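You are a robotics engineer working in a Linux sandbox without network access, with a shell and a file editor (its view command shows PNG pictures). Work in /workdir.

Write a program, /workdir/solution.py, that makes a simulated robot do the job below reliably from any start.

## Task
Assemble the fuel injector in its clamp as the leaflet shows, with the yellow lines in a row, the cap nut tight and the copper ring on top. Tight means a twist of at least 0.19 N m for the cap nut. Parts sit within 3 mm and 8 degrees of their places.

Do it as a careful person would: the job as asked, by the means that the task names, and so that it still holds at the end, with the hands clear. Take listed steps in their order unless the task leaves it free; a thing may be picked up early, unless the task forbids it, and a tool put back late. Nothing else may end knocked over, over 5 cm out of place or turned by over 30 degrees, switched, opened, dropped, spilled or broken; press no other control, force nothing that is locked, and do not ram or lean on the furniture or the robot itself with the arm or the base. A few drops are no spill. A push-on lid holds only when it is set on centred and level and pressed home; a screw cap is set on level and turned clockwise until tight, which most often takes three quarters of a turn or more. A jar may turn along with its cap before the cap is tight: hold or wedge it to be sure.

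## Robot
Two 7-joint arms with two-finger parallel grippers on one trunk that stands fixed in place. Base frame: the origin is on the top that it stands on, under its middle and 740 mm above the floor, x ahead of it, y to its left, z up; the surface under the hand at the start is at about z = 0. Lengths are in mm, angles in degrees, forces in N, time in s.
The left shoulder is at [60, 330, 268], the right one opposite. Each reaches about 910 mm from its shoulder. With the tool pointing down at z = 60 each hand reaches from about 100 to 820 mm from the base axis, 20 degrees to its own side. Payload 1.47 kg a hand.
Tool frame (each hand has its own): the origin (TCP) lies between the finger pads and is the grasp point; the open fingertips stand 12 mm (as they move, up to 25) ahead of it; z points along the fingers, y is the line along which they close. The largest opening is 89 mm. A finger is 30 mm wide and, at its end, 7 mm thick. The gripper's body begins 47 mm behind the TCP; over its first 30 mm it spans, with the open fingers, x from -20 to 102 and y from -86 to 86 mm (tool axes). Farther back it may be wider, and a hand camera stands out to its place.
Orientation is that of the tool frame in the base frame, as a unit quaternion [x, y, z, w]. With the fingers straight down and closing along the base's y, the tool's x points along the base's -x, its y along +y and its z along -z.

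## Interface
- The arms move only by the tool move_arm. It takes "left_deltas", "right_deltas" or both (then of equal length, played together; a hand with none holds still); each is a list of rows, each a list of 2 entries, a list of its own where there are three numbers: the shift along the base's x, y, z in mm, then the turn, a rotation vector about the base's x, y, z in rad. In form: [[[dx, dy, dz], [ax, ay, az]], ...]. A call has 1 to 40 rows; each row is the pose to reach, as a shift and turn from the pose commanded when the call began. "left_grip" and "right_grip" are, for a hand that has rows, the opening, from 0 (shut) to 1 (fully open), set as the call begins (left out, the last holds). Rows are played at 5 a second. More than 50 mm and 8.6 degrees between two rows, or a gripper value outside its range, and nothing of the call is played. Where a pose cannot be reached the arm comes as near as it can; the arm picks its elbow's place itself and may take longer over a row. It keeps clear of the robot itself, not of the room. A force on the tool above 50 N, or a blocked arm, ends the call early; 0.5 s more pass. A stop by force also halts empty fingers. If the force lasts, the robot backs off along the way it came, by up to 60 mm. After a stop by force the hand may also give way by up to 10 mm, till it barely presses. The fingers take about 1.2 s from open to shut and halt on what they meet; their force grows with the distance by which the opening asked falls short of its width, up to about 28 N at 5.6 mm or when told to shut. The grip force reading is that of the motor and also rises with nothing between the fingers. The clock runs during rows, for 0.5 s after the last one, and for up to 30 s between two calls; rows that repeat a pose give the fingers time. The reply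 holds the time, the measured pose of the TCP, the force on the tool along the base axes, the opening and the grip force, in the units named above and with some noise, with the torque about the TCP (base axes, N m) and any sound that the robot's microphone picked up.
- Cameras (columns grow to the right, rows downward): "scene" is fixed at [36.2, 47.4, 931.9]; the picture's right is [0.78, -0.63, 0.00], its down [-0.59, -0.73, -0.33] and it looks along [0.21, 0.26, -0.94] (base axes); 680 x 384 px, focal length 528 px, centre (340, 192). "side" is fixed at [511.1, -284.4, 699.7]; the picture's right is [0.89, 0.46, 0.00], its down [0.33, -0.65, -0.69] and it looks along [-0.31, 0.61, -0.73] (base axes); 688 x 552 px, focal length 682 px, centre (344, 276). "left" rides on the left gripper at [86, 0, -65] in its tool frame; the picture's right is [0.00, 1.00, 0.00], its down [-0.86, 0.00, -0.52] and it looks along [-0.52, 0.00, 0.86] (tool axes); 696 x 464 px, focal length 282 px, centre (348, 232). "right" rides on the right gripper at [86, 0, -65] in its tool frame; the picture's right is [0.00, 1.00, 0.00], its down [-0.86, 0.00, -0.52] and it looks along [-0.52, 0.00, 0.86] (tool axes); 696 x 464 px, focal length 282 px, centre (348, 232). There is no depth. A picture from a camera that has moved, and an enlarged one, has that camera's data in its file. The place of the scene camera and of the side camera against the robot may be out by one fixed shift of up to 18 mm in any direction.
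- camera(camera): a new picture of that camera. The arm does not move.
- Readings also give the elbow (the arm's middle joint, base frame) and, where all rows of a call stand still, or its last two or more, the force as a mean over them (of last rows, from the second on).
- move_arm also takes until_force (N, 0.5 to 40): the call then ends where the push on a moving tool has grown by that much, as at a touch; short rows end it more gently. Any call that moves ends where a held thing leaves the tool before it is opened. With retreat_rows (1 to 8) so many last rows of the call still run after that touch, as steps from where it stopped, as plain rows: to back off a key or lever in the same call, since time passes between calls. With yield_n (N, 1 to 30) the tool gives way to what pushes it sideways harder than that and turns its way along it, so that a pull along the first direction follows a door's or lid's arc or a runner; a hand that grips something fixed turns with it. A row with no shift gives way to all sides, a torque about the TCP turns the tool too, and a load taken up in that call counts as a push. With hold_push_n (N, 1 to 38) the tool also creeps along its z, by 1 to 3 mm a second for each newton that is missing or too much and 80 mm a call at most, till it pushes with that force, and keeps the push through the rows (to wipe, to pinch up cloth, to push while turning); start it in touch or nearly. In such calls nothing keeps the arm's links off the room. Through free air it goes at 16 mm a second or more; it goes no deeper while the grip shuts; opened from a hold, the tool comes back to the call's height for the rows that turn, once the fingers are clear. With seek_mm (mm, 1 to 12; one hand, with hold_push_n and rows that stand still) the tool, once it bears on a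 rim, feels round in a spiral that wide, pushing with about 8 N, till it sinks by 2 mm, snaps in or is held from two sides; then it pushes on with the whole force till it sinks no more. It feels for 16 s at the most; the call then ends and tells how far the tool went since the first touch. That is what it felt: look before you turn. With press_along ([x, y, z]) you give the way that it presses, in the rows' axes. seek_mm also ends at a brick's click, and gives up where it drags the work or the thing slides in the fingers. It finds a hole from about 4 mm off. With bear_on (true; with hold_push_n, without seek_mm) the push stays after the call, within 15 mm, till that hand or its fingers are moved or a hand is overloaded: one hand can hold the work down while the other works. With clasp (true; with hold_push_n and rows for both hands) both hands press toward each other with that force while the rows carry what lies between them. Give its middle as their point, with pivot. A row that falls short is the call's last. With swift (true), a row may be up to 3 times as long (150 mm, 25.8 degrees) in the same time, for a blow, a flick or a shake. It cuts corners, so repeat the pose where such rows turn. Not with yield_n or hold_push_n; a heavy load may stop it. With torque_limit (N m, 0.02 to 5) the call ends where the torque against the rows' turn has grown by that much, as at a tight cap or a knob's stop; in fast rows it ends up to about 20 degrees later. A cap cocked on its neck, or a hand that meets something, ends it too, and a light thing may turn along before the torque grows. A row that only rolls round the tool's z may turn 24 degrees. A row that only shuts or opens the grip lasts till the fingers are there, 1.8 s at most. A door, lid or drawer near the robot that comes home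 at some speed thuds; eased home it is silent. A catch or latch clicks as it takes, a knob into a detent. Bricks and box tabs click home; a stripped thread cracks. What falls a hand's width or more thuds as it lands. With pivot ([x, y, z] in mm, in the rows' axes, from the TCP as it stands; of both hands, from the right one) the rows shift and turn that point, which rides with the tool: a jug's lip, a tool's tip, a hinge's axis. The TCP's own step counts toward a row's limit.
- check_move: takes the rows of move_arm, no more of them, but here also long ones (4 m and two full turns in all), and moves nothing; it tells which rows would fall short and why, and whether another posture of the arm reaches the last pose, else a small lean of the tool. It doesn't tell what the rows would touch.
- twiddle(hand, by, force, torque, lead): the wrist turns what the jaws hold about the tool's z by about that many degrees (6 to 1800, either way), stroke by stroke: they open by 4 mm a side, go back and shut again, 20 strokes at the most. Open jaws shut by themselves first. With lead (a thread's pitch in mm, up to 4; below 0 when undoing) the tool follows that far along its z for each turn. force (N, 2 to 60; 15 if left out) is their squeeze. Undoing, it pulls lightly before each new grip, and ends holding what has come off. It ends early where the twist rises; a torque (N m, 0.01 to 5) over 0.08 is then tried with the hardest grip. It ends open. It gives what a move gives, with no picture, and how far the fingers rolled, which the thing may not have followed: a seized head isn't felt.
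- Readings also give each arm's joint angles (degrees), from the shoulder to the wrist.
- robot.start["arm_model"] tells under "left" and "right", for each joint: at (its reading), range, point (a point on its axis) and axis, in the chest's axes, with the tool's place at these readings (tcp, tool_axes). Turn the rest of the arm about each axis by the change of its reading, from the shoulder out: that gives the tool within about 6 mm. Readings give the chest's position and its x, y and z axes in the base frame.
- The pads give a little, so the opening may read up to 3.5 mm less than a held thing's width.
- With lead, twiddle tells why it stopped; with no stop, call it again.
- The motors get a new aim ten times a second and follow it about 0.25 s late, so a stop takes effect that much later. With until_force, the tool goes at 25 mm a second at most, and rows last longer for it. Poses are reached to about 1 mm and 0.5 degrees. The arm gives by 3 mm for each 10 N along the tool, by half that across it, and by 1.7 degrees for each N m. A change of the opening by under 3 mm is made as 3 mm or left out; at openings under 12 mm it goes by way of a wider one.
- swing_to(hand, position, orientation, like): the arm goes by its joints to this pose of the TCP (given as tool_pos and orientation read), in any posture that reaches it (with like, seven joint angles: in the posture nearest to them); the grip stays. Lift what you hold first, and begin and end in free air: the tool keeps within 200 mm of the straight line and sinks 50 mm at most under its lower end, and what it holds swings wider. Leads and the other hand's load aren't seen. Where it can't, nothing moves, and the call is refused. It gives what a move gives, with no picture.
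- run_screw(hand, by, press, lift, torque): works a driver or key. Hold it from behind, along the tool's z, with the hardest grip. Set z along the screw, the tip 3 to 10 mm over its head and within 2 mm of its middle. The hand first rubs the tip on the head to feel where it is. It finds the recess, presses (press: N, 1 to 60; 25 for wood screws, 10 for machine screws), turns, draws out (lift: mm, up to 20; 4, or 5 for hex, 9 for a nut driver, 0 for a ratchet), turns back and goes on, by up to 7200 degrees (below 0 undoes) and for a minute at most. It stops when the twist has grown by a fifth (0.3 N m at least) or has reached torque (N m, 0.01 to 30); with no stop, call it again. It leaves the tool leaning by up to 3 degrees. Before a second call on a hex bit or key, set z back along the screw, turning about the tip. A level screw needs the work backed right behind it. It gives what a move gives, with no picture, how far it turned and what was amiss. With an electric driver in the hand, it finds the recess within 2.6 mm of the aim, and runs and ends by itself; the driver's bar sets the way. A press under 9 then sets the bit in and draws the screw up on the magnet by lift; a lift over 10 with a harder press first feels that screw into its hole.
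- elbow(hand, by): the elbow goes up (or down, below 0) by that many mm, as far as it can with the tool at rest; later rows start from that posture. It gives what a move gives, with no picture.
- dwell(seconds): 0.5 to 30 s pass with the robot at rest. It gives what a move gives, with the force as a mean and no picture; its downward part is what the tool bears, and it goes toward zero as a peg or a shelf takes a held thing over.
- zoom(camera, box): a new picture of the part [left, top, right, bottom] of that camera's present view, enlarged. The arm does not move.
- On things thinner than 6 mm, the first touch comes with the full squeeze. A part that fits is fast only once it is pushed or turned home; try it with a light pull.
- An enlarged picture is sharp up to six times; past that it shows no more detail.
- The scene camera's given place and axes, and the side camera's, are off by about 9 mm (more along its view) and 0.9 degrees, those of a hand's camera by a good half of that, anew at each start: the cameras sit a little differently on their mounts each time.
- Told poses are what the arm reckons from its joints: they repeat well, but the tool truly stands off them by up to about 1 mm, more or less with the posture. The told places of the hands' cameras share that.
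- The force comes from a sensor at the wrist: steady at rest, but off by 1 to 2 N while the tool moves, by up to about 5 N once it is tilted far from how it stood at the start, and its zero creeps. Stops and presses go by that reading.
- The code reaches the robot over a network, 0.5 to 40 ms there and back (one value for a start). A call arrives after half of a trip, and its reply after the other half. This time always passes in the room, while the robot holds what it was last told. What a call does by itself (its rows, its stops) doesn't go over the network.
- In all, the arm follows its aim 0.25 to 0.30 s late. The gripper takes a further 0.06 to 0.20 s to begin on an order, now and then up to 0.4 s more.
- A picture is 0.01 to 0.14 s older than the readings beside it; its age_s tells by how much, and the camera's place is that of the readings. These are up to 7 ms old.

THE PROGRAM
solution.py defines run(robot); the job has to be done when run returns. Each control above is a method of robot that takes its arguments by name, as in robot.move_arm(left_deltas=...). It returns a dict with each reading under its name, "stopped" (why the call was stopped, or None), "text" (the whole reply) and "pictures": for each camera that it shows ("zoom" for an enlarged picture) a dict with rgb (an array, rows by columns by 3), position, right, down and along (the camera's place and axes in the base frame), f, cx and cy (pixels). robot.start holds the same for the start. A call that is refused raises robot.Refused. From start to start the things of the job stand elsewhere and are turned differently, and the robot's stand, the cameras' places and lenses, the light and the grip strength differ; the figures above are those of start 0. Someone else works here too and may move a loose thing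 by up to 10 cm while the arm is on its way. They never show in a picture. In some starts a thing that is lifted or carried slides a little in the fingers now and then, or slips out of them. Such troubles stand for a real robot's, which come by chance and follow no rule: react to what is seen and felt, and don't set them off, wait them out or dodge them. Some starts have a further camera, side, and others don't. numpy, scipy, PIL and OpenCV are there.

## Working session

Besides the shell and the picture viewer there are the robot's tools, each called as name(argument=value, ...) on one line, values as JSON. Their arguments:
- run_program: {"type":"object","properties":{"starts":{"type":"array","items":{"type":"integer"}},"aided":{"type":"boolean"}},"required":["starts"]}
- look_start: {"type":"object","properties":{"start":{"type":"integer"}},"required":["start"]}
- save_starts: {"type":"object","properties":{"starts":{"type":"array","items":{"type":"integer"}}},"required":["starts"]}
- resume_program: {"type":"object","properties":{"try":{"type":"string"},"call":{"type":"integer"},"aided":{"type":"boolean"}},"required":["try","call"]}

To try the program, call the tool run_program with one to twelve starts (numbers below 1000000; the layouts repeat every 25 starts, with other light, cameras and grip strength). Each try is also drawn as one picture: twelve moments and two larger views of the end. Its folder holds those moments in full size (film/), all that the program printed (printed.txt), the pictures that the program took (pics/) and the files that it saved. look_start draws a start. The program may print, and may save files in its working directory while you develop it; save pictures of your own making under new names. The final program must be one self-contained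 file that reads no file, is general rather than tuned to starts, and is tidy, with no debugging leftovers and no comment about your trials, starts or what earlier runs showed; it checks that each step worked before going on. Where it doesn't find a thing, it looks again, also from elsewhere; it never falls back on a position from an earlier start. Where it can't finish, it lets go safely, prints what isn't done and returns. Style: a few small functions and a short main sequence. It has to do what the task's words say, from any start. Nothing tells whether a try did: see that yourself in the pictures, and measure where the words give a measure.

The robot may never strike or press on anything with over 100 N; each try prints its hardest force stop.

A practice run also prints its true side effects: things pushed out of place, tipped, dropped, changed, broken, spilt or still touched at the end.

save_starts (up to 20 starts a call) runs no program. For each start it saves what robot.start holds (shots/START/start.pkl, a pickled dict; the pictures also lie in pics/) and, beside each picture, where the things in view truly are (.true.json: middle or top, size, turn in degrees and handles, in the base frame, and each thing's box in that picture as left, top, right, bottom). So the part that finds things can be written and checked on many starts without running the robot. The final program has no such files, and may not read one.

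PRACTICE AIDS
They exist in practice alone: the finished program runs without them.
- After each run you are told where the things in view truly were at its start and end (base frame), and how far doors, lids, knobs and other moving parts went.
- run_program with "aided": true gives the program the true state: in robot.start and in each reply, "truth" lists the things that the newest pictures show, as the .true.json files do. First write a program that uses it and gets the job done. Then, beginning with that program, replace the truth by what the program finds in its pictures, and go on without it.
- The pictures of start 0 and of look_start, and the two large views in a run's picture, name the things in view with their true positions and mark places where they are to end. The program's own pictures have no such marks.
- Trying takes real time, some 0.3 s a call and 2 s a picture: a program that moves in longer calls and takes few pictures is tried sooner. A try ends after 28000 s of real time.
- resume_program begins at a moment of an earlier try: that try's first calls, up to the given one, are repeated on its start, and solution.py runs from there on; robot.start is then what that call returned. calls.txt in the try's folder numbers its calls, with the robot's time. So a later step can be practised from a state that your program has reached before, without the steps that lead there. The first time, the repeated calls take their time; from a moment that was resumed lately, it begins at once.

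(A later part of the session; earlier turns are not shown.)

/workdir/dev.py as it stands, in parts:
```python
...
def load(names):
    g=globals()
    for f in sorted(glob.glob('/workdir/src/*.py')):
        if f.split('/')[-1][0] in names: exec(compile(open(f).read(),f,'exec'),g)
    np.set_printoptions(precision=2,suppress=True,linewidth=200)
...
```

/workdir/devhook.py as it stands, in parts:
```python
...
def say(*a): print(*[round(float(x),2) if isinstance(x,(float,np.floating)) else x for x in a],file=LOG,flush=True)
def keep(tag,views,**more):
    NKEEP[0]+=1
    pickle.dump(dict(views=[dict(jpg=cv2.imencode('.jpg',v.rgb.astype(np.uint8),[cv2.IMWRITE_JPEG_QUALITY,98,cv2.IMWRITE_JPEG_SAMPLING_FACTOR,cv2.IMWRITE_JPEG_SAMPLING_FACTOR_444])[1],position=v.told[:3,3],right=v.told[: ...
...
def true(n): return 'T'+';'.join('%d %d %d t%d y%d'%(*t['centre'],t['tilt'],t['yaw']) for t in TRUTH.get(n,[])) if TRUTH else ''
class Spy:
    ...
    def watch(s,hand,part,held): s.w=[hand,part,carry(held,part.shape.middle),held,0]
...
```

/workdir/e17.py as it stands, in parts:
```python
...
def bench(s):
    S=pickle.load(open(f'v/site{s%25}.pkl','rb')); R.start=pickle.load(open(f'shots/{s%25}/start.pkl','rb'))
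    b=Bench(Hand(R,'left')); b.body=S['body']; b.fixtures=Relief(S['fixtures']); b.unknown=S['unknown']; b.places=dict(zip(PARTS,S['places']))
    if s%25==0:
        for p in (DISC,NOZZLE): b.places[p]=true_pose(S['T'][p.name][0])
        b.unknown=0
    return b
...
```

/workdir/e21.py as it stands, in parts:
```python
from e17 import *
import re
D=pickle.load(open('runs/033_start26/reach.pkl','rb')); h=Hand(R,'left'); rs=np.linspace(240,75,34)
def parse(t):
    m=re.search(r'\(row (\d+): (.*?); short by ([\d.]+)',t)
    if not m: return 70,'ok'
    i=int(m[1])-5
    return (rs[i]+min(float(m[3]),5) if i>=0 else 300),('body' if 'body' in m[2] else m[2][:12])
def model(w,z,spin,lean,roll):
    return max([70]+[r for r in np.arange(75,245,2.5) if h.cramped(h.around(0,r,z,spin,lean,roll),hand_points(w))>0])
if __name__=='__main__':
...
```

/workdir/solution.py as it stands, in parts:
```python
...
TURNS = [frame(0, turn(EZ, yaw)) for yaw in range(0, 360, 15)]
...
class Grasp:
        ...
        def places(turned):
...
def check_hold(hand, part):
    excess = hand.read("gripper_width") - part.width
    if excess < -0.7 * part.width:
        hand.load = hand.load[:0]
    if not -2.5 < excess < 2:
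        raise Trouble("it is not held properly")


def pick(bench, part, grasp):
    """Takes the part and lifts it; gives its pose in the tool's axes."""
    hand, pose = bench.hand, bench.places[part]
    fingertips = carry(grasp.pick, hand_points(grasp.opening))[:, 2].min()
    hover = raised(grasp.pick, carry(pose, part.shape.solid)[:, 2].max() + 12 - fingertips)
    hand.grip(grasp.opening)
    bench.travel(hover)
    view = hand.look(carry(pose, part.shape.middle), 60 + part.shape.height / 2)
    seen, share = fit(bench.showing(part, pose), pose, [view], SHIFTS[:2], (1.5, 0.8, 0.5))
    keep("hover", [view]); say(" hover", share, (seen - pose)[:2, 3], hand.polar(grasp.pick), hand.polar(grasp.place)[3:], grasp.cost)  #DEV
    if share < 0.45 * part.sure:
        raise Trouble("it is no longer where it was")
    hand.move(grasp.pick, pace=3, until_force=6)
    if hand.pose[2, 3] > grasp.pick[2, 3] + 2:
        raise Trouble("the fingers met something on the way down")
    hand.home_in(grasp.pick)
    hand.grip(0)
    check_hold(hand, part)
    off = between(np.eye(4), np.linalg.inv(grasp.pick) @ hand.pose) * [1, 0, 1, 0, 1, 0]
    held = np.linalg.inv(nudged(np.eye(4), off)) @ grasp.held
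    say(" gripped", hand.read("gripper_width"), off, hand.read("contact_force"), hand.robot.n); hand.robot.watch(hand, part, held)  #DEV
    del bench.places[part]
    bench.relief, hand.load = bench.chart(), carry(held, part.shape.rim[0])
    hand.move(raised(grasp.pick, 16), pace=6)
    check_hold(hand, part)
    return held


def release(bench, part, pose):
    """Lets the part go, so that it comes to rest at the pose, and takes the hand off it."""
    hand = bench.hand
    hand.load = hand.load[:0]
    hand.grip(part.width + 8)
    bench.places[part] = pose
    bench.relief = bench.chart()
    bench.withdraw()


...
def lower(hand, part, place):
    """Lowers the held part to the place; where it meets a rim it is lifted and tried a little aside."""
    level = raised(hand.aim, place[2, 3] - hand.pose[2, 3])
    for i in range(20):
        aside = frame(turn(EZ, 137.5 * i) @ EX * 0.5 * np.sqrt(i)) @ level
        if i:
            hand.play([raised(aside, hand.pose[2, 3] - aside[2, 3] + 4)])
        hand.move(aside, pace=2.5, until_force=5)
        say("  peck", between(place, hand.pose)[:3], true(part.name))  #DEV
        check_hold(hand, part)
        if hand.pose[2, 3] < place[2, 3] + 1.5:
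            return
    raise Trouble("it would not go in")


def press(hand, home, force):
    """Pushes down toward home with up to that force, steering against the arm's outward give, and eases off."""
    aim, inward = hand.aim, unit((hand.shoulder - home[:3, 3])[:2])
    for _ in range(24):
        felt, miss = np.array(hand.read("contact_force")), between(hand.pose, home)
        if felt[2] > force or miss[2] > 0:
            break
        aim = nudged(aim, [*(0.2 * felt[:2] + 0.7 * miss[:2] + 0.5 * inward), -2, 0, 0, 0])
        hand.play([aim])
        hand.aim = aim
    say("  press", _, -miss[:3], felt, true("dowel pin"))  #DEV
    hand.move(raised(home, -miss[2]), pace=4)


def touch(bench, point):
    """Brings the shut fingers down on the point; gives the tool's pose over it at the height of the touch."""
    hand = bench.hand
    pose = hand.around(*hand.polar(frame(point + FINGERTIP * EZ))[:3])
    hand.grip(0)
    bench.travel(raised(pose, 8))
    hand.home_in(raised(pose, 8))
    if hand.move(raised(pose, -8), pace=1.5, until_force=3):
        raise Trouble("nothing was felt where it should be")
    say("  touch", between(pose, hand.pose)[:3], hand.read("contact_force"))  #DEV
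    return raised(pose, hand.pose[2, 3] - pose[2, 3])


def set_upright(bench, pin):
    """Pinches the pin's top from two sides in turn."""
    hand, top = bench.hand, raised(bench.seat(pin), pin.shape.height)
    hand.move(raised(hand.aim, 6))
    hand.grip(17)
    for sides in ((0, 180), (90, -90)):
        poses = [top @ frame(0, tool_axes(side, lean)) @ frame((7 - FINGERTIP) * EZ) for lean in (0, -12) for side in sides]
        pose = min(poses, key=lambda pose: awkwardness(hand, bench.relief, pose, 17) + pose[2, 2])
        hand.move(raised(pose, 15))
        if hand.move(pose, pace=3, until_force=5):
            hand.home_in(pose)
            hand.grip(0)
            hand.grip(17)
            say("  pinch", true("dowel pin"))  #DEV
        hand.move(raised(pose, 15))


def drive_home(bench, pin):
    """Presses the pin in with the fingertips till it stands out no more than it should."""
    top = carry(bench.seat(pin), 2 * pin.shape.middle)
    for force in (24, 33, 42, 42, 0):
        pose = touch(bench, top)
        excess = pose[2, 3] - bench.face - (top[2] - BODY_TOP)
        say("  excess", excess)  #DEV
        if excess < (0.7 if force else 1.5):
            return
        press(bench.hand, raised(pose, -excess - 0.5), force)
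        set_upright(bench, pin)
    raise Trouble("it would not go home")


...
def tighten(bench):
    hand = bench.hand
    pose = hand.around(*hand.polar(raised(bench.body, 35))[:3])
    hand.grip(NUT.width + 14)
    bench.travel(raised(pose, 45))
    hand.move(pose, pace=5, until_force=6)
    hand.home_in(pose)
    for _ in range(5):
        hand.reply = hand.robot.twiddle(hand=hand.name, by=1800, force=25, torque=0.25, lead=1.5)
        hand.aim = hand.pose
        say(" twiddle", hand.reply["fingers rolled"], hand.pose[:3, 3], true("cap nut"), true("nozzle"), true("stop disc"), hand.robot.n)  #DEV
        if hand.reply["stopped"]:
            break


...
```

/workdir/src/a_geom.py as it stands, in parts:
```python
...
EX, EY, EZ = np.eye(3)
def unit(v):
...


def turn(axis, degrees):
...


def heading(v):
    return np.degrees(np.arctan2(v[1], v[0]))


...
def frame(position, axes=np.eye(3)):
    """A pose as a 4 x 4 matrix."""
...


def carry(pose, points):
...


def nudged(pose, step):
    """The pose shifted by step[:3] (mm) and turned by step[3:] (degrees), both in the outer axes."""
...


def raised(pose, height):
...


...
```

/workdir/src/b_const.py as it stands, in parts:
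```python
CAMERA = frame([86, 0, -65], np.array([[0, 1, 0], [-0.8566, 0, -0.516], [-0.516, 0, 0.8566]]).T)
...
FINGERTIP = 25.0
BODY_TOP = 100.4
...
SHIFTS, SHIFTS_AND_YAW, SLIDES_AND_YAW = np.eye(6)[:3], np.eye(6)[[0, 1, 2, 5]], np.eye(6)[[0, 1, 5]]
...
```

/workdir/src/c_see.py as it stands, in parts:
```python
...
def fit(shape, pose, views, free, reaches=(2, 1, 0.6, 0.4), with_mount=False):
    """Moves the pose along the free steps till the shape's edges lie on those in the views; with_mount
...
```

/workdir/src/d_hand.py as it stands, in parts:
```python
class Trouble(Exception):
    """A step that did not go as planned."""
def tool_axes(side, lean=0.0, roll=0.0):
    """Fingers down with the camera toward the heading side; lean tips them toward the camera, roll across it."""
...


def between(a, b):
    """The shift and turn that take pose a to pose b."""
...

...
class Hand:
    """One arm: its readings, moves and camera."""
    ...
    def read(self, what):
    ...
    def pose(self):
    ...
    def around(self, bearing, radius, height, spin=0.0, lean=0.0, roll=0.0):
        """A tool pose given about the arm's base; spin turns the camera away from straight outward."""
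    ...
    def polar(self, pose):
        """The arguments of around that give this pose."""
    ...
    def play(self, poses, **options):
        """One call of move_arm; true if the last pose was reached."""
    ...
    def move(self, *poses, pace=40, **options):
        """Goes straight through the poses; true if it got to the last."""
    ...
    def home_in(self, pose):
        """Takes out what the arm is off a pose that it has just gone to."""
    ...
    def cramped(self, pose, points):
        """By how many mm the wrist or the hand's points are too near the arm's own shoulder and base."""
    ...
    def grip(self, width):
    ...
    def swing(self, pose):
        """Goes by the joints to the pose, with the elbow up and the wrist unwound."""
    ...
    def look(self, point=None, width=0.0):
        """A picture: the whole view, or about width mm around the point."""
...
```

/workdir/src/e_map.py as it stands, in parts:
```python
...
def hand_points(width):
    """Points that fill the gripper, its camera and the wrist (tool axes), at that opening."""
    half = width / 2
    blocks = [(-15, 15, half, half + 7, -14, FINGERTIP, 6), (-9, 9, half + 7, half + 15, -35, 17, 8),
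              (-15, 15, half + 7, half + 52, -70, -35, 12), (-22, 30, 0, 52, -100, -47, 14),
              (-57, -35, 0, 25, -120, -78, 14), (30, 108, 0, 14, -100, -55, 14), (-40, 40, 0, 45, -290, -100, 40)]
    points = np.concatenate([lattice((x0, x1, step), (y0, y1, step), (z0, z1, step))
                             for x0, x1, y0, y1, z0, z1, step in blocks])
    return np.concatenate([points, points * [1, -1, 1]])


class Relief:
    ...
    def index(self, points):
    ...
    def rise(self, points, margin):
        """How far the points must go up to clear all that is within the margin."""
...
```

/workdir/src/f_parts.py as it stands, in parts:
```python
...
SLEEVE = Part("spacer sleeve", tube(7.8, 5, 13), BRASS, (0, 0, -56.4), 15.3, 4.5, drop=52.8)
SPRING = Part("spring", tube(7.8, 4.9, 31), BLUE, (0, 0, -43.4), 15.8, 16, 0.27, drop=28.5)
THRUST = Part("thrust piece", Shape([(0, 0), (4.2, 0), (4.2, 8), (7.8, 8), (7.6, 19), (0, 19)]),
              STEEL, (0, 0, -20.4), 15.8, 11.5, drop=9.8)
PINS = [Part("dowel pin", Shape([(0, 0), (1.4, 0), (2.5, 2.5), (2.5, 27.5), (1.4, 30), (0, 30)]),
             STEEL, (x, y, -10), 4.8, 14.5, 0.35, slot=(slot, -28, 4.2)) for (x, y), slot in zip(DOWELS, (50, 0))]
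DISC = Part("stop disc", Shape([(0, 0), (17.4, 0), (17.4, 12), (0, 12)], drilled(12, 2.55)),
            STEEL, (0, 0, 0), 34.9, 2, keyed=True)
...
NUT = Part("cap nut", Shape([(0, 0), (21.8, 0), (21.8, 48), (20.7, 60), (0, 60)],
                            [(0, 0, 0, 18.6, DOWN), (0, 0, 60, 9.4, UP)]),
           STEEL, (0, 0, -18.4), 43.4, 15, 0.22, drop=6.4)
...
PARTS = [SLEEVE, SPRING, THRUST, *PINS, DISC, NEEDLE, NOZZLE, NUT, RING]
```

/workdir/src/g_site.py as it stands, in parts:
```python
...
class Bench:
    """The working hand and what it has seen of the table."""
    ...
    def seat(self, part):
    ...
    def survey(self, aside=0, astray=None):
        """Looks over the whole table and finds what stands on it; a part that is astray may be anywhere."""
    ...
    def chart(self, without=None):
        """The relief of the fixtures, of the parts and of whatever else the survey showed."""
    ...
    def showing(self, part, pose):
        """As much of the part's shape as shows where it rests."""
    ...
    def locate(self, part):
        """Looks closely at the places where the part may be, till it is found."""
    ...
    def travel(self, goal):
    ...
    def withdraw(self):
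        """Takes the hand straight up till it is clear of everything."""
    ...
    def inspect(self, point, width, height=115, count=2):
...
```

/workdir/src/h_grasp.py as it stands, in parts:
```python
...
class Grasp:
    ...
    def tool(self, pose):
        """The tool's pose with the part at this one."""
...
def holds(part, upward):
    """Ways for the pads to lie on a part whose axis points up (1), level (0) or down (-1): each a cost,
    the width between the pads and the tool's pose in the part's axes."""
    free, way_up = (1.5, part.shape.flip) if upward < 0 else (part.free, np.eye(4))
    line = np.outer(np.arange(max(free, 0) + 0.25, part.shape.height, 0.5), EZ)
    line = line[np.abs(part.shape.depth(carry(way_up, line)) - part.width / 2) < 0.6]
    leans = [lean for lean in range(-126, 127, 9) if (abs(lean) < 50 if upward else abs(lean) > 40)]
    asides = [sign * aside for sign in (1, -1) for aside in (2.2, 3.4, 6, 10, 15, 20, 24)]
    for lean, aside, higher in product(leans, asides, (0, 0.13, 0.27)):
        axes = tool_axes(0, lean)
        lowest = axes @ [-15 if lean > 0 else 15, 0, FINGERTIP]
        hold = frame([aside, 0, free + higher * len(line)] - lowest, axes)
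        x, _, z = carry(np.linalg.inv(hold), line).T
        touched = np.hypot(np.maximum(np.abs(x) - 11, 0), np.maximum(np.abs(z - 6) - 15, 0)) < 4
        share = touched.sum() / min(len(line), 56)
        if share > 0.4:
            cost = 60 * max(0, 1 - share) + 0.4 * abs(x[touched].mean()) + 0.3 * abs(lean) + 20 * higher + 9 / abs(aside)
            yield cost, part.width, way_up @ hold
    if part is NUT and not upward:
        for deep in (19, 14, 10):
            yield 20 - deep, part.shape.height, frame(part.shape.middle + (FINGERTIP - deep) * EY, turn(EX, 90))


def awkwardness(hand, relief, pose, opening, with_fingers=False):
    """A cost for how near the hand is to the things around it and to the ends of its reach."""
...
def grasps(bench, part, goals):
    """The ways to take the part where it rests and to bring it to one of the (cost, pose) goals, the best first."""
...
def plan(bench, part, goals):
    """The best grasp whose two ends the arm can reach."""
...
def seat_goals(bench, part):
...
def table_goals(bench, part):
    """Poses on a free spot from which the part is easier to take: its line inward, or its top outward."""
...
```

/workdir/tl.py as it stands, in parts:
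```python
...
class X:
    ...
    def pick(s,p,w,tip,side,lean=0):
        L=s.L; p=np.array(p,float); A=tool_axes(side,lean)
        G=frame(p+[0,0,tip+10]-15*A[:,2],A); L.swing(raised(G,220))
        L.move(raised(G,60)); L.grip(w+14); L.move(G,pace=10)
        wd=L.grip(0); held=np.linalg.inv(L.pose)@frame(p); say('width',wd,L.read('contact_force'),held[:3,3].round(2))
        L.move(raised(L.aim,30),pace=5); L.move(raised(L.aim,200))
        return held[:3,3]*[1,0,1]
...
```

```bash
cd /workdir && cat > e23.py <<'E'
from e17 import *
for s in map(int,sys.argv[1:]):
    b=bench(s); h=b.hand
    for p in PARTS[:8]: b.places[p]=b.seat(p)
    rel=b.chart(without=NUT); pose=b.places[NUT]
    for c,w,hold in holds(NUT,0):
        if w>50:
            for g in TURNS@hold:
                p=pose@g
                if p[2,2]<-.55 and awkwardness(h,rel,p,w+7,True)<(3000 if s==1 else 200): 
                    pts=hand_points(w+7); f=pts[:,2]>-34
                    print(s,c,h.polar(p).round(),round(awkwardness(h,rel,p,w+7,True)),round(h.cramped(p,pts)),round(rel.rise(carry(p,pts[f]),2)),round(rel.rise(carry(p,pts[~f]),6)))
E
python e23.py 1 8 22 23
```

```text
1 1 [ 16. 131.  26.   7. -45.  -0.] 1044 0 2 116
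1 1 [ 16. 130.  27.   7. -30.  -0.] 1044 0 2 86
1 1 [ 15. 128.  28.   7. -15.  -0.] 1044 0 0 39
1 1 [ 15. 127.  28.   7.  -0.  -0.] 317 61 -3 -51
1 1 [ 15. 125.  28.   8.  15.  -0.] 1488 89 0 111
1 1 [ 15. 124.  27.   8.  30.  -0.] 1394 70 2 134
1 1 [ 15. 123.  26.   8.  45.  -0.] 1532 98 2 159
1 6 [ 16. 135.  30.   7. -45.  -0.] 1044 0 -2 120
1 6 [ 16. 132.  32.   7. -30.  -0.] 1044 0 -3 93
1 6 [ 16. 130.  33.   7. -15.  -0.] 1044 0 -5 34
1 6 [ 15. 127.  33.   7.  -0.  -0.] 312 60 -8 -56
1 6 [ 15. 124.  33.   8.  15.  -0.] 1505 92 -5 107
1 6 [ 15. 122.  32.   8.  30.  -0.] 1392 70 -3 129
1 6 [ 15. 119.  30.   8.  45.  -0.] 1547 101 -2 155
1 10 [ 16. 137.  33.   7. -45.  -0.] 1044 0 -4 119
1 10 [ 16. 134.  35.   7. -30.  -0.] 1044 0 -6 91
1 10 [ 16. 131.  37.   7. -15.  -0.] 1044 0 -9 43
1 10 [ 15. 127.  37.   7.  -0.  -0.] 293 59 -12 -60
1 10 [ 15. 123.  37.   8.  15.  -0.] 1516 94 -9 103
1 10 [ 15. 120.  35.   8.  30.  -0.] 1387 69 -6 126
1 10 [ 15. 116.  33.   8.  45.  -0.] 1552 102 -4 152
```

```bash
cd /workdir && cat e18.py; python e18.py 1:NUT 8:NUT 22:NUT 23:NUT 11:SLEEVE 6:SLEEVE
```

```text
from e17 import *
ims=[]
for a in sys.argv[1:]:
    s,part=a.split(':'); part=eval(part); b=bench(int(s)); h=b.chart().heights; c=carry(b.places[part],part.shape.middle)
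    im=cv2.applyColorMap(np.uint8(np.clip(h*2.5,0,255)),cv2.COLORMAP_TURBO); im[(b.unknown>0)&(np.indices(h.shape).sum(0)%2==0)]=255
    ij=lambda p:(p[:2]-Relief.CORNER)[::-1]/2
    im=cv2.resize(cv2.getRectSubPix(im,(131,131),tuple(np.rint(ij(c)))),None,fx=3,fy=3,interpolation=cv2.INTER_NEAREST)
    cv2.arrowedLine(im,(196,196),tuple((196+45*b.places[part][:2,2][::-1]).astype(int)),(255,255,255),2)
    ims.append(np.ascontiguousarray(im[::-1,::-1]))
sheet(ims,3,'v/a.png',labels=sys.argv[1:])
```

View /workdir/v/a.png

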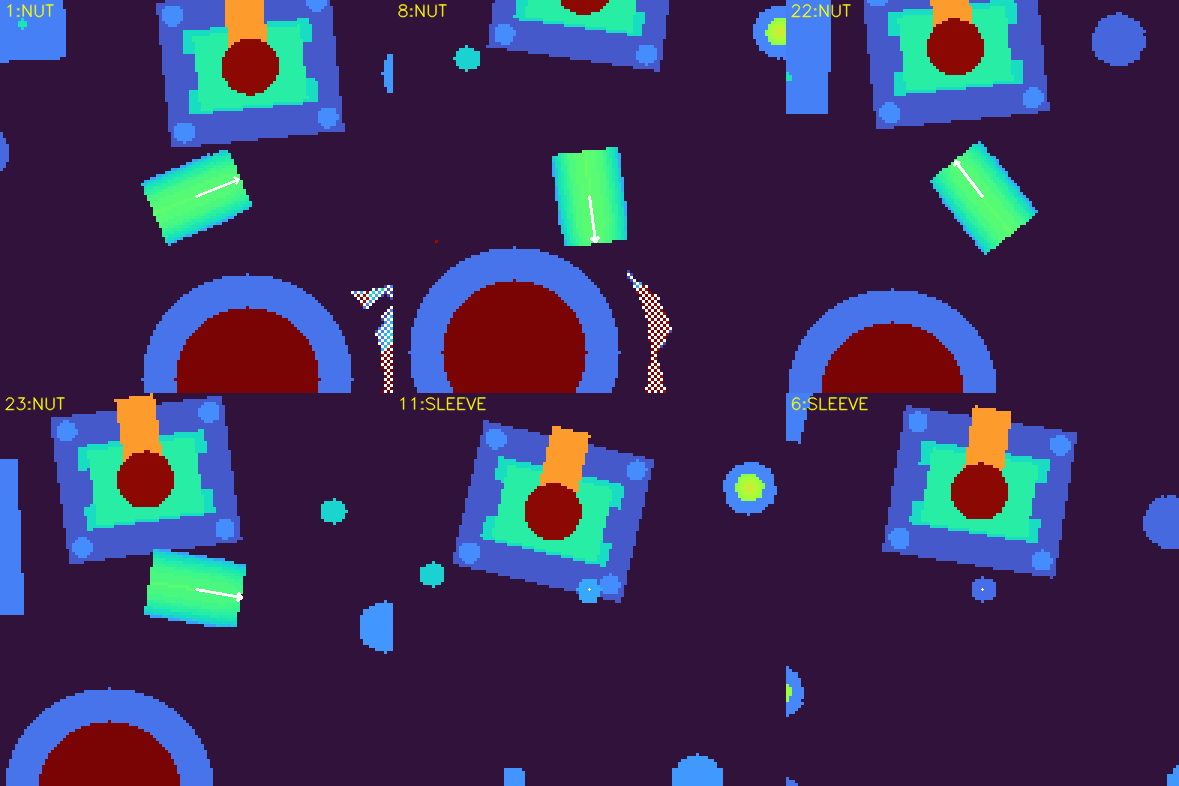

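```bash
cd /workdir && python - <<'E'
def sub(f,a,b):
    s=open(f).read(); assert s.count(a)==1,(f,a,s.count(a)); open(f,'w').write(s.replace(a,b))
sub('src/e_map.py','''(-22, 30, 0, 52, -100, -47, 14),
              (-57, -35, 0, 25, -120, -78, 14), (30, 108, 0, 14, -100, -55, 14), (-40, 40, 0, 45, -290, -100, 40)]''','''(-22, 30, 0, 52, -130, -47, 14),
              (-57, -35, 0, 25, -120, -78, 14), (30, 108, 0, 14, -100, -55, 14), (-40, 40, 0, 28, -290, -110, 30),
              (-25, 25, 45, 45, -290, -140, 30)]''')
sub('src/h_grasp.py','''        for deep in (19, 14, 10):
            yield 20 - deep, part.shape.height, frame(part.shape.middle + (FINGERTIP - deep) * EY, turn(EX, 90))''','''        for deep, lean in product((18, 12), (0, 5, 10)):
            hold = frame(part.shape.middle + (FINGERTIP - deep) * EY, turn(EX, 90))
            yield 20 - deep, part.shape.height, frame(0, turn(EZ, lean)) @ hold''')
E
python e23.py 8 22 23 | head -20;  ./par e17.py 1 8 9 10 11 22 23 6| sort -n; ./lg 160 33 | grep -A12 "locate cap" | grep -v "check\|peck" | cut -c1-130 | head -12
```

```text
22 2 [-25. 145.  29. 153.   5.  -0.] 168 22 -3 -25
22 8 [-25. 145.  35. 153.   5.  -0.] 160 21 -9 -31
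23 2 [-23. 148.  28.  14.  -5.  -0.] 132 18 -2 -34
23 8 [-23. 149.  34.  14.  -5.  -0.] 125 16 -8 -40
1 R208 ap nut 159 w43 r132 -85/9/-15>-43/99 t4
6 R299 sleeve 27 w15 r243 -136/0/0>-5/0 | ap nut 31 w43 r401 -77/0/0>26/90 t7
8 R248 sleeve 39 w15 r321 60/0/0>-46/90 | piece 26 w15 r314 64/0/0>3/0 | ap nut 49 w43 r121 38/0/30>-82/-90 t5
9 R232 ap nut 35 w43 r218 -25/-27/15>-52/63 t3
10 R184 ap nut 44 w43 r221 31/0/30>64/90 t4
11 R308 sleeve 65 w15 r257 -147/9/0>-3/9 | ap nut 26 w43 r533 103/27/0>27/-63 t6
22 R235 sleeve 33 w15 r338 158/0/0>1/0 | ap nut 50 w43 r149 -116/0/-15>-69/-90 t6
23 R210 ap nut 44 w43 r149 -68/-27/15>-50/63 t3
locate cap nut [163.3 279.4 21.8] 0.0 [0.13 0.42 0.31 0.13 0.16] T163 279 22 t90 y-85
 hover 0.45 [ 0.4 -0.2] [ -29.3 123.7 40. -143.7 9. -30. ] [-45.8 99. 0. ] 62.43
 gripped 43.9 [-0.3 -0. 0.1 0. 0. 0. ] [-0.7 1.1 1.5] 423
 SLID 424 cap nut [-0.3 -0.1 1.9] tilt -6 z 55.9
 SLID 425 cap nut [-1.4 -0. 2. ] tilt 22 z 209.1
 entry [303.7 283.8 197.9] T306 281 197 t22 y57 430
--
locate cap nut [172.9 284.4 21.8] 0.0 [0.09 0.36 0.45 0.19 0.12] T173 284 22 t90 y-92
 hover 0.36 [0.1 0.2] [-28.9 116.1 40.5 27.7 -0. 30. ] [-82.4 -90. 0. ] 47.99
 gripped 43.2 [-0.6 -0. -0.2 0. 0.1 -0. ] [-0.3 0.4 1.4] 511
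 entry [304. 283.5 198.8] T304 284 198 t0 y-155 518
 twiddle 1110.0 [305.2 283.8 131.4] T304 283 114 t0 y176 T304 284 142 t0 y-98 T304 284 106 t0 y-99 531
```

```bash
cd /workdir && python e23.py 1 | grep "^1 2" | sort -k8 | grep -- "-[0-9]*\. *-0\.\]" ; python - <<'E'
from e21 import *
E=[(*d[:5],*parse(d[5]),model(*d[:5])) for d in D if d[1]<=45 and -22<d[3]<2 and abs(d[2])<40 and d[4]==0]
for e in sorted(E,key=lambda e:(e[1],e[3])): print('w%d z%d s%d l%d r%d: %d %.7s m%d'%e,end=' | ')
E
```

```text
1 2 [ 15. 127.  29.   7.  -0.  -0.] 316 60 -4 -52
1 2 [ 15. 128.  29.   7.  -5.  -0.] 192 37 -3 -47
1 2 [ 15. 128.  29.   7. -10.  -0.] 1117 14 -2 6
1 2 [ 15. 129.  29.   7. -15.  -0.] 1044 0 -1 37
1 2 [ 16. 129.  29.   7. -20.  -0.] 1044 0 0 55
1 2 [ 16. 130.  29.   7. -25.  -0.] 1044 0 0 79
1 2 [ 16. 130.  28.   7. -30.  -0.] 1044 0 1 96
1 2 [ 16. 131.  28.   7. -35.  -0.] 1044 0 1 102
1 2 [ 16. 131.  28.   7. -40.  -0.] 1044 0 1 107
1 2 [ 16. 132.  27.   7. -45.  -0.] 1044 0 1 123
1 2 [ 16. 132.  27.   7. -50.  -0.] 1044 0 1 120
1 2 [ 16. 133.  26.   7. -55.  -0.] 1044 0 0 134
w20 z25 s25 l-19 r0: 100 body m110 | w20 z25 s34 l-19 r0: 104 body m112 | w20 z25 s25 l-19 r0: 100 body m110 | w20 z25 s14 l-17 r0: 104 body m112 | w20 z25 s-26 l-13 r0: 120 joint 4 m132 | w20 z25 s-15 l-10 r0: 130 body m140 | w20 z25 s3 l-6 r0: 145 joint 4 m160 | w20 z25 s36 l-4 r0: 155 joint 4 m167 | w20 z25 s-9 l-3 r0: 155 joint 4 m170 | w20 z25 s-2 l-1 r0: 175 body m182 | w20 z25 s-27 l0 r0: 180 body m190 | w20 z45 s1 l-20 r0: 104 body m100 | w20 z45 s-9 l-11 r0: 114 joint 2 m132 | w20 z45 s30 l-4 r0: 154 body m165 | w20 z45 s25 l-2 r0: 160 joint 4 m172 | w20 z45 s-23 l-1 r0: 160 joint 2 m177 | w20 z45 s-18 l0 r0: 165 joint 2 m180 | w20 z45 s-10 l0 r0: 168 joint 4 m182 | 
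```

```bash
cd /workdir && cat > e24.py <<'E'
from e17 import *
import itertools
for s in map(int,sys.argv[1:]):
    b=bench(s); b.relief=b.chart()
    print(s,' | '.join('%d w%d r%d %d/%d/%d>%d/%d/%d'%(g.cost,g.width,b.hand.polar(g.pick)[1],*np.rint(b.hand.polar(g.pick)[3:]),*np.rint(b.hand.polar(g.tool(g.goal))[3:])) for g in itertools.islice(grasps(b,NUT,table_goals(b,NUT)),0,60,20)))
E
./par e24.py 1 8 9 10 15 22 23 | sort -n
```

```text
1 131 w60 r128 7/-10/0>75/5/0 | 153 w60 r128 7/-10/0>-15/5/0 | 168 w60 r129 7/-10/0>135/5/0
8 92 w43 r124 -147/18/-15>0/18/0 | 101 w43 r121 38/0/30>-150/0/0 | 106 w43 r121 38/0/30>-105/0/0
9 47 w60 r210 63/20/0>75/5/0 | 54 w60 r207 65/45/0>90/0/0 | 56 w60 r208 65/35/0>105/5/0
10 58 w60 r219 120/30/0>75/0/0 | 61 w60 r220 121/45/0>105/0/0 | 64 w60 r219 120/35/0>120/5/0
15 76 w43 r406 121/0/0>0/0/0 | 82 w43 r409 120/-9/15>-15/-9/0 | 84 w43 r406 121/0/0>0/0/0
22 68 w43 r147 60/-18/0>0/-18/0 | 75 w43 r147 60/-18/0>-44/-18/0 | 80 w43 r147 60/-18/0>29/-18/0
23 83 w43 r149 -68/-27/15>0/-27/0 | 95 w43 r149 -68/-27/15>14/-27/0 | 102 w43 r148 -68/-27/15>-43/-27/0
```

```bash
cd /workdir && cat > src/i_job.py <<'E'
def check_hold(hand, grasp):
    excess = hand.width - grasp.width
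    if excess < -0.7 * grasp.width:
        hand.load = hand.load[:0]
    if not -2.5 < excess < 2:
        raise Trouble("it is not held properly")


def pick(bench, part, grasp):
    """Takes the part and lifts it."""
    hand, pose = bench.hand, bench.places[part]
    fingertips = carry(grasp.pick, hand_points(grasp.opening))[:, 2].min()
    hover = raised(grasp.pick, carry(pose, part.shape.solid)[:, 2].max() + 12 - fingertips)
    hand.grip(grasp.opening)
    bench.travel(hover)
    view = hand.look(carry(pose, part.shape.middle), 60 + part.shape.height / 2)
    seen, share = fit(bench.showing(part, pose), pose, [view], SHIFTS[:2], (1.5, 0.8, 0.5))
    keep("hover", [view]); say(" hover", share, (seen - pose)[:2, 3], hand.polar(grasp.pick), hand.polar(grasp.tool(grasp.goal))[3:], grasp.cost)  #DEV
    if share < 0.45 * part.sure:
        raise Trouble("it is no longer where it was")
    hand.move(grasp.pick, pace=3, until_force=6)
    if hand.pose[2, 3] > grasp.pick[2, 3] + 2:
        raise Trouble("the fingers met something on the way down")
    hand.home_in(grasp.pick)
    hand.grip(0)
    check_hold(hand, grasp)
    off = between(np.eye(4), np.linalg.inv(grasp.pick) @ hand.pose) * [1, 0, 1, 0, 1, 0]
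    grasp.held = np.linalg.inv(nudged(np.eye(4), off)) @ grasp.held
    say(" gripped", hand.width, off, hand.read("contact_force"), hand.robot.n); hand.robot.watch(hand, part, grasp.held)  #DEV
    keep("grip", [hand.look(carry(hand.pose @ grasp.held, part.shape.middle), 90)], tool=hand.pose, held=grasp.held, part=PARTS.index(part))  #DEV
    del bench.places[part]
    bench.relief, hand.load = bench.chart(), carry(grasp.held, part.shape.rim[0])
    hand.move(raised(grasp.pick, 16), pace=6)
    check_hold(hand, grasp)


def release(bench, part, pose):
    """Lets the part go, so that it comes to rest at the pose, and takes the hand off it."""
    hand = bench.hand
    hand.load = hand.load[:0]
    hand.grip(hand.width + 8)
    bench.places[part], bench.guesses[part] = pose, [pose]
    bench.relief = bench.chart()
    bench.withdraw()


def set_down(bench, part, grasp, place):
    bench.travel(raised(place, 16))
    bench.hand.home_in(raised(place, 16))
    bench.hand.move(place, pace=2.5, until_force=4)
    release(bench, part, bench.hand.pose @ grasp.held)


def fetch(bench, part):
    """Finds the part and takes it in a way that suits its seat; if it lies badly, it is first laid elsewhere."""
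    for last in (False, False, True):
        bench.locate(part)
        grasp = plan(bench, part, seat_goals(bench, part) + ([] if last else table_goals(bench, part)))
        pick(bench, part, grasp)
        if grasp.goal[2, 3] > BODY_TOP / 2:
            return grasp
        set_down(bench, part, grasp, grasp.tool(grasp.goal))
        say(" RELAID", true(part.name))  #DEV


def lower(hand, part, grasp, place):
    """Lowers the held part to the place. Where it meets a rim, a close fit is felt in and others are tried aside."""
    level, close_fit = raised(hand.aim, place[2, 3] - hand.pose[2, 3]), part in (SLEEVE, SPRING, THRUST)
    for i in range(5 if close_fit else 16):
        aside = frame(turn(EZ, 137.5 * i) @ EX * (0.3 if close_fit else 0.8) * np.sqrt(i)) @ level
        if i:
            hand.play([raised(aside, hand.pose[2, 3] - aside[2, 3] + 4)])
        if not hand.move(aside, pace=2.5, until_force=5) and close_fit and i and hand.pose[2, 3] > place[2, 3] + 1.5:
            hand.play([hand.aim] * 2, hold_push_n=6, seek_mm=4, press_along=[0, 0, -1])
            say("  seek", hand.reply["text"][-200:].replace("\n", " "))  #DEV
            hand.aim = hand.pose
            hand.play([raised(hand.aim, 0.7)])
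        say("  peck", between(place, hand.pose)[:3], true(part.name))  #DEV
        check_hold(hand, grasp)
        if hand.pose[2, 3] < place[2, 3] + 1.5:
            return
    raise Trouble("it would not go in")


def press(hand, home, force):
    """Pushes down toward home with up to that force, steering against the arm's outward give, and eases off."""
    aim, inward = hand.aim, unit((hand.shoulder - home[:3, 3])[:2])
    for _ in range(24):
        felt, miss = np.array(hand.read("contact_force")), between(hand.pose, home)
        if felt[2] > force or miss[2] > 0:
            break
        aim = nudged(aim, [*(0.2 * felt[:2] + 0.7 * miss[:2] + 0.5 * inward), -2, 0, 0, 0])
        hand.play([aim])
        hand.aim = aim
    say("  press", _, -miss[:3], felt, true("dowel pin"))  #DEV
    hand.move(raised(home, -miss[2]), pace=4)


def insert(bench, part, grasp):
    """Sets the held part in its seat; if it does not go in, it is put back."""
    hand, place = bench.hand, grasp.tool(grasp.goal)
    try:
        entry = raised(place, bench.relief.rise(carry(place, hand.load), 10) + 5)
        bench.travel(entry)
        hand.home_in(entry)
        check_hold(hand, grasp)
        keep("held", [hand.look(carry(hand.pose @ grasp.held, part.shape.middle), 90)], tool=hand.pose, held=grasp.held, body=bench.body, part=PARTS.index(part)); say(" entry", carry(hand.pose @ grasp.held, part.shape.middle), true(part.name), hand.robot.n)  #DEV
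        lower(hand, part, grasp, raised(place, 6) if part in PINS else place)
    except Trouble:
        if len(hand.load):
            set_down(bench, part, grasp, grasp.pick)
        raise
    if part in PINS:
        press(hand, raised(place, -2), 22)
    bench.mounted.append(part)
    release(bench, part, bench.seat(part))


def over(hand, point, side, opening):
    """Tool poses with the fingertips at the point and the camera toward that heading, leaning ever more outward."""
    tangent = np.cross(EZ, unit((point - hand.shoulder) * [1, 1, 0]))
    return [frame(point, turn(tangent, lean) @ tool_axes(side)) @ frame(-FINGERTIP * EZ) for lean in range(0, 13, 3)]


def touch(bench, point):
    """Brings the shut fingers down on the point; gives the tool's pose at the touch."""
    hand = bench.hand
    poses = [frame(point, tool_axes(heading(point - hand.shoulder), lean)) @ frame(-FINGERTIP * EZ) for lean in (0, -3, -6, -9)]
    pose = min(poses, key=lambda pose: hand.cramped(raised(pose, -25), hand_points(0)))
    hand.grip(0)
    bench.travel(raised(pose, 8))
    hand.home_in(raised(pose, 8))
    if hand.move(raised(pose, -8), pace=1.5, until_force=3):
        raise Trouble("nothing was felt where it should be")
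    say("  touch", between(pose, hand.pose)[:3], hand.read("contact_force"), hand.polar(pose)[4])  #DEV
    return raised(pose, hand.pose[2, 3] - pose[2, 3])


def feel_face(bench):
    """The height of the body's top as the fingertips feel it."""
    pose = touch(bench, bench.body[:3, 3])
    return carry(pose, [12, 0, FINGERTIP])[2]


def set_upright(bench, pin):
    """Pinches the pin's top from two sides in turn."""
    hand, top = bench.hand, raised(bench.seat(pin), pin.shape.height)
    hand.move(raised(hand.aim, 6))
    hand.grip(17)
    for sides in ((0, 180), (90, -90)):
        poses = [top @ frame(0, tool_axes(side, lean)) @ frame((7 - FINGERTIP) * EZ) for lean in (0, -12) for side in sides]
        pose = min(poses, key=lambda pose: awkwardness(hand, bench.relief, pose, 17) + pose[2, 2])
        bench.travel(raised(pose, 15))
        if hand.move(pose, pace=3, until_force=5):
            hand.home_in(pose)
            hand.grip(0)
            hand.grip(17)
            say("  pinch", true("dowel pin"))  #DEV
        hand.move(raised(pose, 15))


def drive_home(bench, pin):
    """Presses the pin in with the fingertips till it stands out no more than it should."""
    top = carry(bench.seat(pin), 2 * pin.shape.middle)
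    for force in (24, 33, 42, 42, 0):
        pose = touch(bench, top)
        excess = carry(pose, FINGERTIP * EZ)[2] - bench.face - (top[2] - BODY_TOP)
        say("  excess", excess)  #DEV
        if excess < (0.7 if force else 1.5):
            return
        press(bench.hand, raised(pose, -excess - 0.5), force)
        set_upright(bench, pin)
    raise Trouble("it would not go home")


def mount(bench, part):
    hand = bench.hand
    if part not in bench.mounted:
        insert(bench, part, fetch(bench, part))
    if part is THRUST:
        bench.face = feel_face(bench)
    if part in PINS:
        drive_home(bench, part)
    if part is NUT:
        tighten(bench)
    bench.withdraw()
    top = carry(bench.seat(part), 2 * part.shape.middle); top[2] = max(top[2], 100); V = bench.inspect(top, 90, 70)  #DEV
    if part in (SLEEVE, SPRING):  #DEV
        r = hand.polar(bench.body)  #DEV
        P = [frame(top + 135 * EZ, tool_axes(r[0] + s)) @ frame(-CAMERA[:3, 3]) for s in range(0, 150, 15)]  #DEV
        bench.travel(min(P, key=lambda p: awkwardness(hand, bench.relief, p, 89))); V.append(hand.look(top, 40))  #DEV
    keep("set", V, body=bench.body, part=PARTS.index(part)); say(" set", true(part.name), hand.robot.n)  #DEV


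def tighten(bench):
    hand = bench.hand
    pose = hand.around(*hand.polar(raised(bench.body, 35))[:3])
    hand.grip(NUT.width + 14)
    bench.travel(raised(pose, 45))
    hand.move(pose, pace=5, until_force=6)
    hand.home_in(pose)
    for _ in range(5):
        hand.reply = hand.robot.twiddle(hand=hand.name, by=1800, force=25, torque=0.25, lead=1.5)
        hand.aim = hand.pose
        say(" twiddle", hand.reply["fingers rolled"], hand.pose[:3, 3], true("cap nut"), true("nozzle"), true("stop disc"), hand.robot.n)  #DEV
        say("   text", hand.reply["text"].replace("\n", " | "))  #DEV
        if hand.reply["stopped"]:
            break
E
python - <<'E'
s=open('/workdir/src/i_job.py').read(); i=s.index('def over('); j=s.index('def touch(')
open('/workdir/src/i_job.py','w').write(s[:i]+s[j:])
E
cat > t.py <<'E'
def run(robot):
    robot=Spy(robot); R=Hand(robot,'right'); R.swing(frame([300,-400,330],tool_axes(0)))
    b=Bench(Hand(robot,'left')); b.survey(); h=b.hand
    for part in PARTS:
        for attempt in range(4):
            try:
                mount(b,part)
                break
            except Trouble as e:
                say('TROUBLE',part.name,e,h.polar(h.pose),h.width,true(part.name),robot.n)
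                if attempt==3 or len(h.load): return
                h.grip(h.width+8); b.withdraw(); b.travel(h.around(h.polar(h.pose)[0],280,330)); b.survey(6*attempt+6,part)
    say('real',time.time()-T0,robot.n)
E
./mk
```

```text
(no output)
```

run_program(starts=[26,28,30,32], aided=true)

```text
start 26: the program ran to its end; ended at 843 s after 574 calls; force stops 0; side effects: none; picture: runs/034_start26/film.png
truly, at the start (base frame, mm): spacer sleeve middle [153.0, 518.0, 7.0], turned -5.0 degrees; spring middle [333.0, 474.0, 32.0], turned -28.0 degrees; thrust piece middle [180.0, 209.0, 10.0], turned -27.0 degrees; dowel pin middle [297.0, 480.0, 19.0], turned -87.0 degrees; stop disc middle [212.0, 507.0, 6.0], turned 14.0 degrees; nozzle needle middle [291.0, 580.0, 31.0], turned -87.0 degrees; nozzle middle [363.0, 339.0, 30.0], turned 133.0 degrees; copper ring middle [265.0, 224.0, 18.0], turned -93.0 degrees; cap nut middle [183.0, 364.0, 22.0], turned 23.0 degrees; injector leaflet middle [520.0, 256.0, 133.0], turned -85.0 degrees; valve bonnet middle [331.0, -77.0, 23.0], turned -84.0 degrees; corroded disc middle [445.0, -106.0, 37.0], turned -84.0 degrees; ring peg middle [265.0, 224.0, 11.0], turned -93.0 degrees; new disc middle [335.0, -213.0, 37.0], turned -84.0 degrees
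truly, at the end (base frame, mm): spacer sleeve middle [269.0, 328.0, 51.0], turned -79.0 degrees; spring middle [269.0, 328.0, 73.0], turned -11.0 degrees; thrust piece middle [269.0, 328.0, 90.0], turned 16.0 degrees; stop disc middle [269.0, 329.0, 106.0], turned -84.0 degrees; nozzle needle middle [269.0, 328.0, 127.0], turned -126.0 degrees; nozzle middle [269.0, 329.0, 142.0], turned -85.0 degrees; copper ring middle [269.0, 328.0, 144.0], turned -40.0 degrees; cap nut middle [269.0, 328.0, 112.0], turned 45.0 degrees; ring peg middle [265.0, 224.0, 11.0], turned -93.0 degrees; injector leaflet middle [520.0, 256.0, 133.0], turned -85.0 degrees; parts holder middle [322.0, 532.0, 14.0], turned -87.0 degrees; new disc middle [335.0, -213.0, 37.0], turned -84.0 degrees; scrap tray middle [384.0, -590.0, 15.0], turned -84.0 degrees; valve leaflet middle [635.0, -358.0, 133.0], turned -84.0 degrees

start 28: the program ran to its end; ended at 576 s after 542 calls; force stops 0; side effects: fi nozzle is still touched; injector leaflet is still touched; picture: runs/034_start28/film.png
truly, at the start (base frame, mm): spacer sleeve middle [160.0, 461.0, 7.0], turned 106.0 degrees; spring middle [301.0, 700.0, 8.0], turned 112.0 degrees; thrust piece middle [286.0, 409.0, 10.0], turned -94.0 degrees; dowel pin middle [229.0, 556.0, 19.0], turned -80.0 degrees; stop disc middle [52.0, 523.0, 6.0], turned -162.0 degrees; nozzle needle middle [211.0, 654.0, 31.0], turned -80.0 degrees; nozzle middle [24.0, 418.0, 30.0], turned 137.0 degrees; copper ring middle [173.0, 135.0, 18.0], turned -83.0 degrees; cap nut middle [294.0, 241.0, 22.0], turned -154.0 degrees; corroded disc middle [366.0, -47.0, 37.0], turned -86.0 degrees; valve bonnet middle [254.0, -14.0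, 23.0], turned -86.0 degrees; parts holder middle [248.0, 610.0, 14.0], turned -80.0 degrees; new disc middle [252.0, -149.0, 37.0], turned -86.0 degrees; ring peg middle [173.0, 135.0, 11.0], turned -83.0 degrees
truly, at the end (base frame, mm): spacer sleeve middle [208.0, 394.0, 51.0], turned 15.0 degrees; thrust piece middle [209.0, 394.0, 90.0], turned -90.0 degrees; dowel pin middle [205.0, 382.0, 105.0], turned -137.0 degrees; stop disc middle [208.0, 394.0, 106.0], turned -87.0 degrees; nozzle needle middle [208.0, 394.0, 127.0], turned -122.0 degrees; nozzle middle [396.0, 105.0, 51.0], turned -7.0 degrees; copper ring middle [173.0, 135.0, 18.0], turned -83.0 degrees; cap nut middle [294.0, 241.0, 22.0], turned -154.0 degrees; corroded disc middle [366.0, -47.0, 37.0], turned -86.0 degrees; valve bonnet middle [254.0, -14.0, 23.0], turned -86.0 degrees; ring peg middle [173.0, 135.0, 11.0], turned -83.0 degrees; new disc middle [252.0, -149.0, 37.0], turned -86.0 degrees; injector leaflet middle [459.0, 419.0, 154.0], turned -87.0 degrees; scrap tray middle [286.0, -528.0, 15.0], turned -86.0 degrees; valve leaflet middle [546.0, -306.0, 133.0], turned -86.0 degrees

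start 30: the program ran to its end; ended at 750 s after 558 calls; force stops 0; side effects: none; picture: runs/034_start30/film.png
truly, at the start (base frame, mm): spacer sleeve middle [75.0, 696.0, 7.0], turned -85.0 degrees; spring middle [57.0, 435.0, 16.0], turned 147.0 degrees; thrust piece middle [258.0, 457.0, 10.0], turned 166.0 degrees; dowel pin middle [177.0, 601.0, 19.0], turned -97.0 degrees; dowel pin middle [171.0, 551.0, 19.0], turned -97.0 degrees; stop disc middle [333.0, 237.0, 6.0], turned -160.0 degrees; nozzle needle middle [183.0, 650.0, 31.0], turned -97.0 degrees; nozzle middle [155.0, 279.0, 30.0], turned -86.0 degrees; copper ring middle [247.0, 199.0, 18.0], turned -104.0 degrees; cap nut middle [123.0, 43.0, 22.0], turned 48.0 degrees; corroded disc middle [339.0, -35.0, 37.0], turned -85.0 degrees; valve bonnet middle [226.0, -4.0, 23.0], turned -85.0 degrees; ring peg middle [247.0, 199.0, 11.0], turned -104.0 degrees; parts holder middle [205.0, 597.0, 14.0], turned -97.0 degrees; new disc middle [227.0, -139.0, 37.0], turned -85.0 degrees; valve leaflet middle [523.0, -291.0, 133.0], turned -85.0 degrees
truly, at the end (base frame, mm): spacer sleeve middle [173.0, 402.0, 51.0], turned -158.0 degrees; spring middle [173.0, 404.0, 73.0], turned 97.0 degrees; thrust piece middle [173.0, 403.0, 90.0], turned 160.0 degrees; dowel pin middle [168.0, 415.0, 105.0], turned -151.0 degrees; dowel pin middle [170.0, 391.0, 105.0], turned -152.0 degrees; stop disc middle [173.0, 403.0, 106.0], turned -86.0 degrees; nozzle needle middle [173.0, 403.0, 127.0], turned -137.0 degrees; nozzle middle [173.0, 403.0, 142.0], turned -85.0 degrees; copper ring middle [247.0, 199.0, 18.0], turned -104.0 degrees; cap nut middle [125.0, 43.0, 22.0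], turned 48.0 degrees; valve bonnet middle [226.0, -4.0, 23.0], turned -85.0 degrees; new disc middle [227.0, -139.0, 37.0], turned -85.0 degrees; ring peg middle [247.0, 199.0, 11.0], turned -104.0 degrees; corroded disc middle [339.0, -35.0, 37.0], turned -85.0 degrees; scrap tray middle [267.0, -517.0, 15.0], turned -85.0 degrees; valve leaflet middle [523.0, -291.0, 133.0], turned -85.0 degrees

start 32: the program ran to its end; ended at 334 s after 198 calls; force stops 0; side effects: none; picture: runs/034_start32/film.png
truly, at the start (base frame, mm): spacer sleeve middle [268.0, 526.0, 8.0], turned -75.0 degrees; spring middle [127.0, 520.0, 16.0], turned -101.0 degrees; thrust piece middle [255.0, 651.0, 10.0], turned -27.0 degrees; dowel pin middle [173.0, 533.0, 19.0], turned -76.0 degrees; dowel pin middle [185.0, 484.0, 19.0], turned -76.0 degrees; stop disc middle [164.0, 254.0, 6.0], turned 133.0 degrees; nozzle needle middle [161.0, 581.0, 31.0], turned -76.0 degrees; nozzle middle [321.0, 471.0, 30.0], turned 84.0 degrees; copper ring middle [94.0, 223.0, 18.0], turned -42.0 degrees; cap nut middle [430.0, 200.0, 22.0], turned -20.0 degrees; corroded disc middle [475.0, -37.0, 37.0], turned -76.0 degrees; valve bonnet middle [359.0, -24.0, 23.0], turned -76.0 degrees; new disc middle [381.0, -158.0, 37.0], turned -76.0 degrees; parts holder middle [200.0, 539.0, 14.0], turned -76.0 degrees; valve leaflet middle [698.0, -260.0, 133.0], turned -76.0 degrees
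truly, at the end (base frame, mm): spacer sleeve middle [266.0, 526.0, 8.0], turned -77.0 degrees; spring middle [127.0, 520.0, 16.0], turned -101.0 degrees; thrust piece middle [255.0, 651.0, 10.0], turned -27.0 degrees; dowel pin middle [173.0, 533.0, 19.0], turned -76.0 degrees; dowel pin middle [185.0, 484.0, 19.0], turned -76.0 degrees; stop disc middle [164.0, 254.0, 6.0], turned 133.0 degrees; nozzle needle middle [161.0, 581.0, 31.0], turned -76.0 degrees; nozzle middle [321.0, 471.0, 30.0], turned 84.0 degrees; copper ring middle [94.0, 223.0, 18.0], turned -42.0 degrees; cap nut middle [430.0, 200.0, 22.0], turned -20.0 degrees; parts holder middle [200.0, 539.0, 14.0], turned -76.0 degrees; injector leaflet middle [461.0, 537.0, 133.0], turned -73.0 degrees; ring peg middle [94.0, 223.0, 11.0], turned -42.0 degrees; scrap tray middle [481.0, -524.0, 15.0], turned -76.0 degrees; new disc middle [381.0, -158.0, 37.0], turned -76.0 degrees
```

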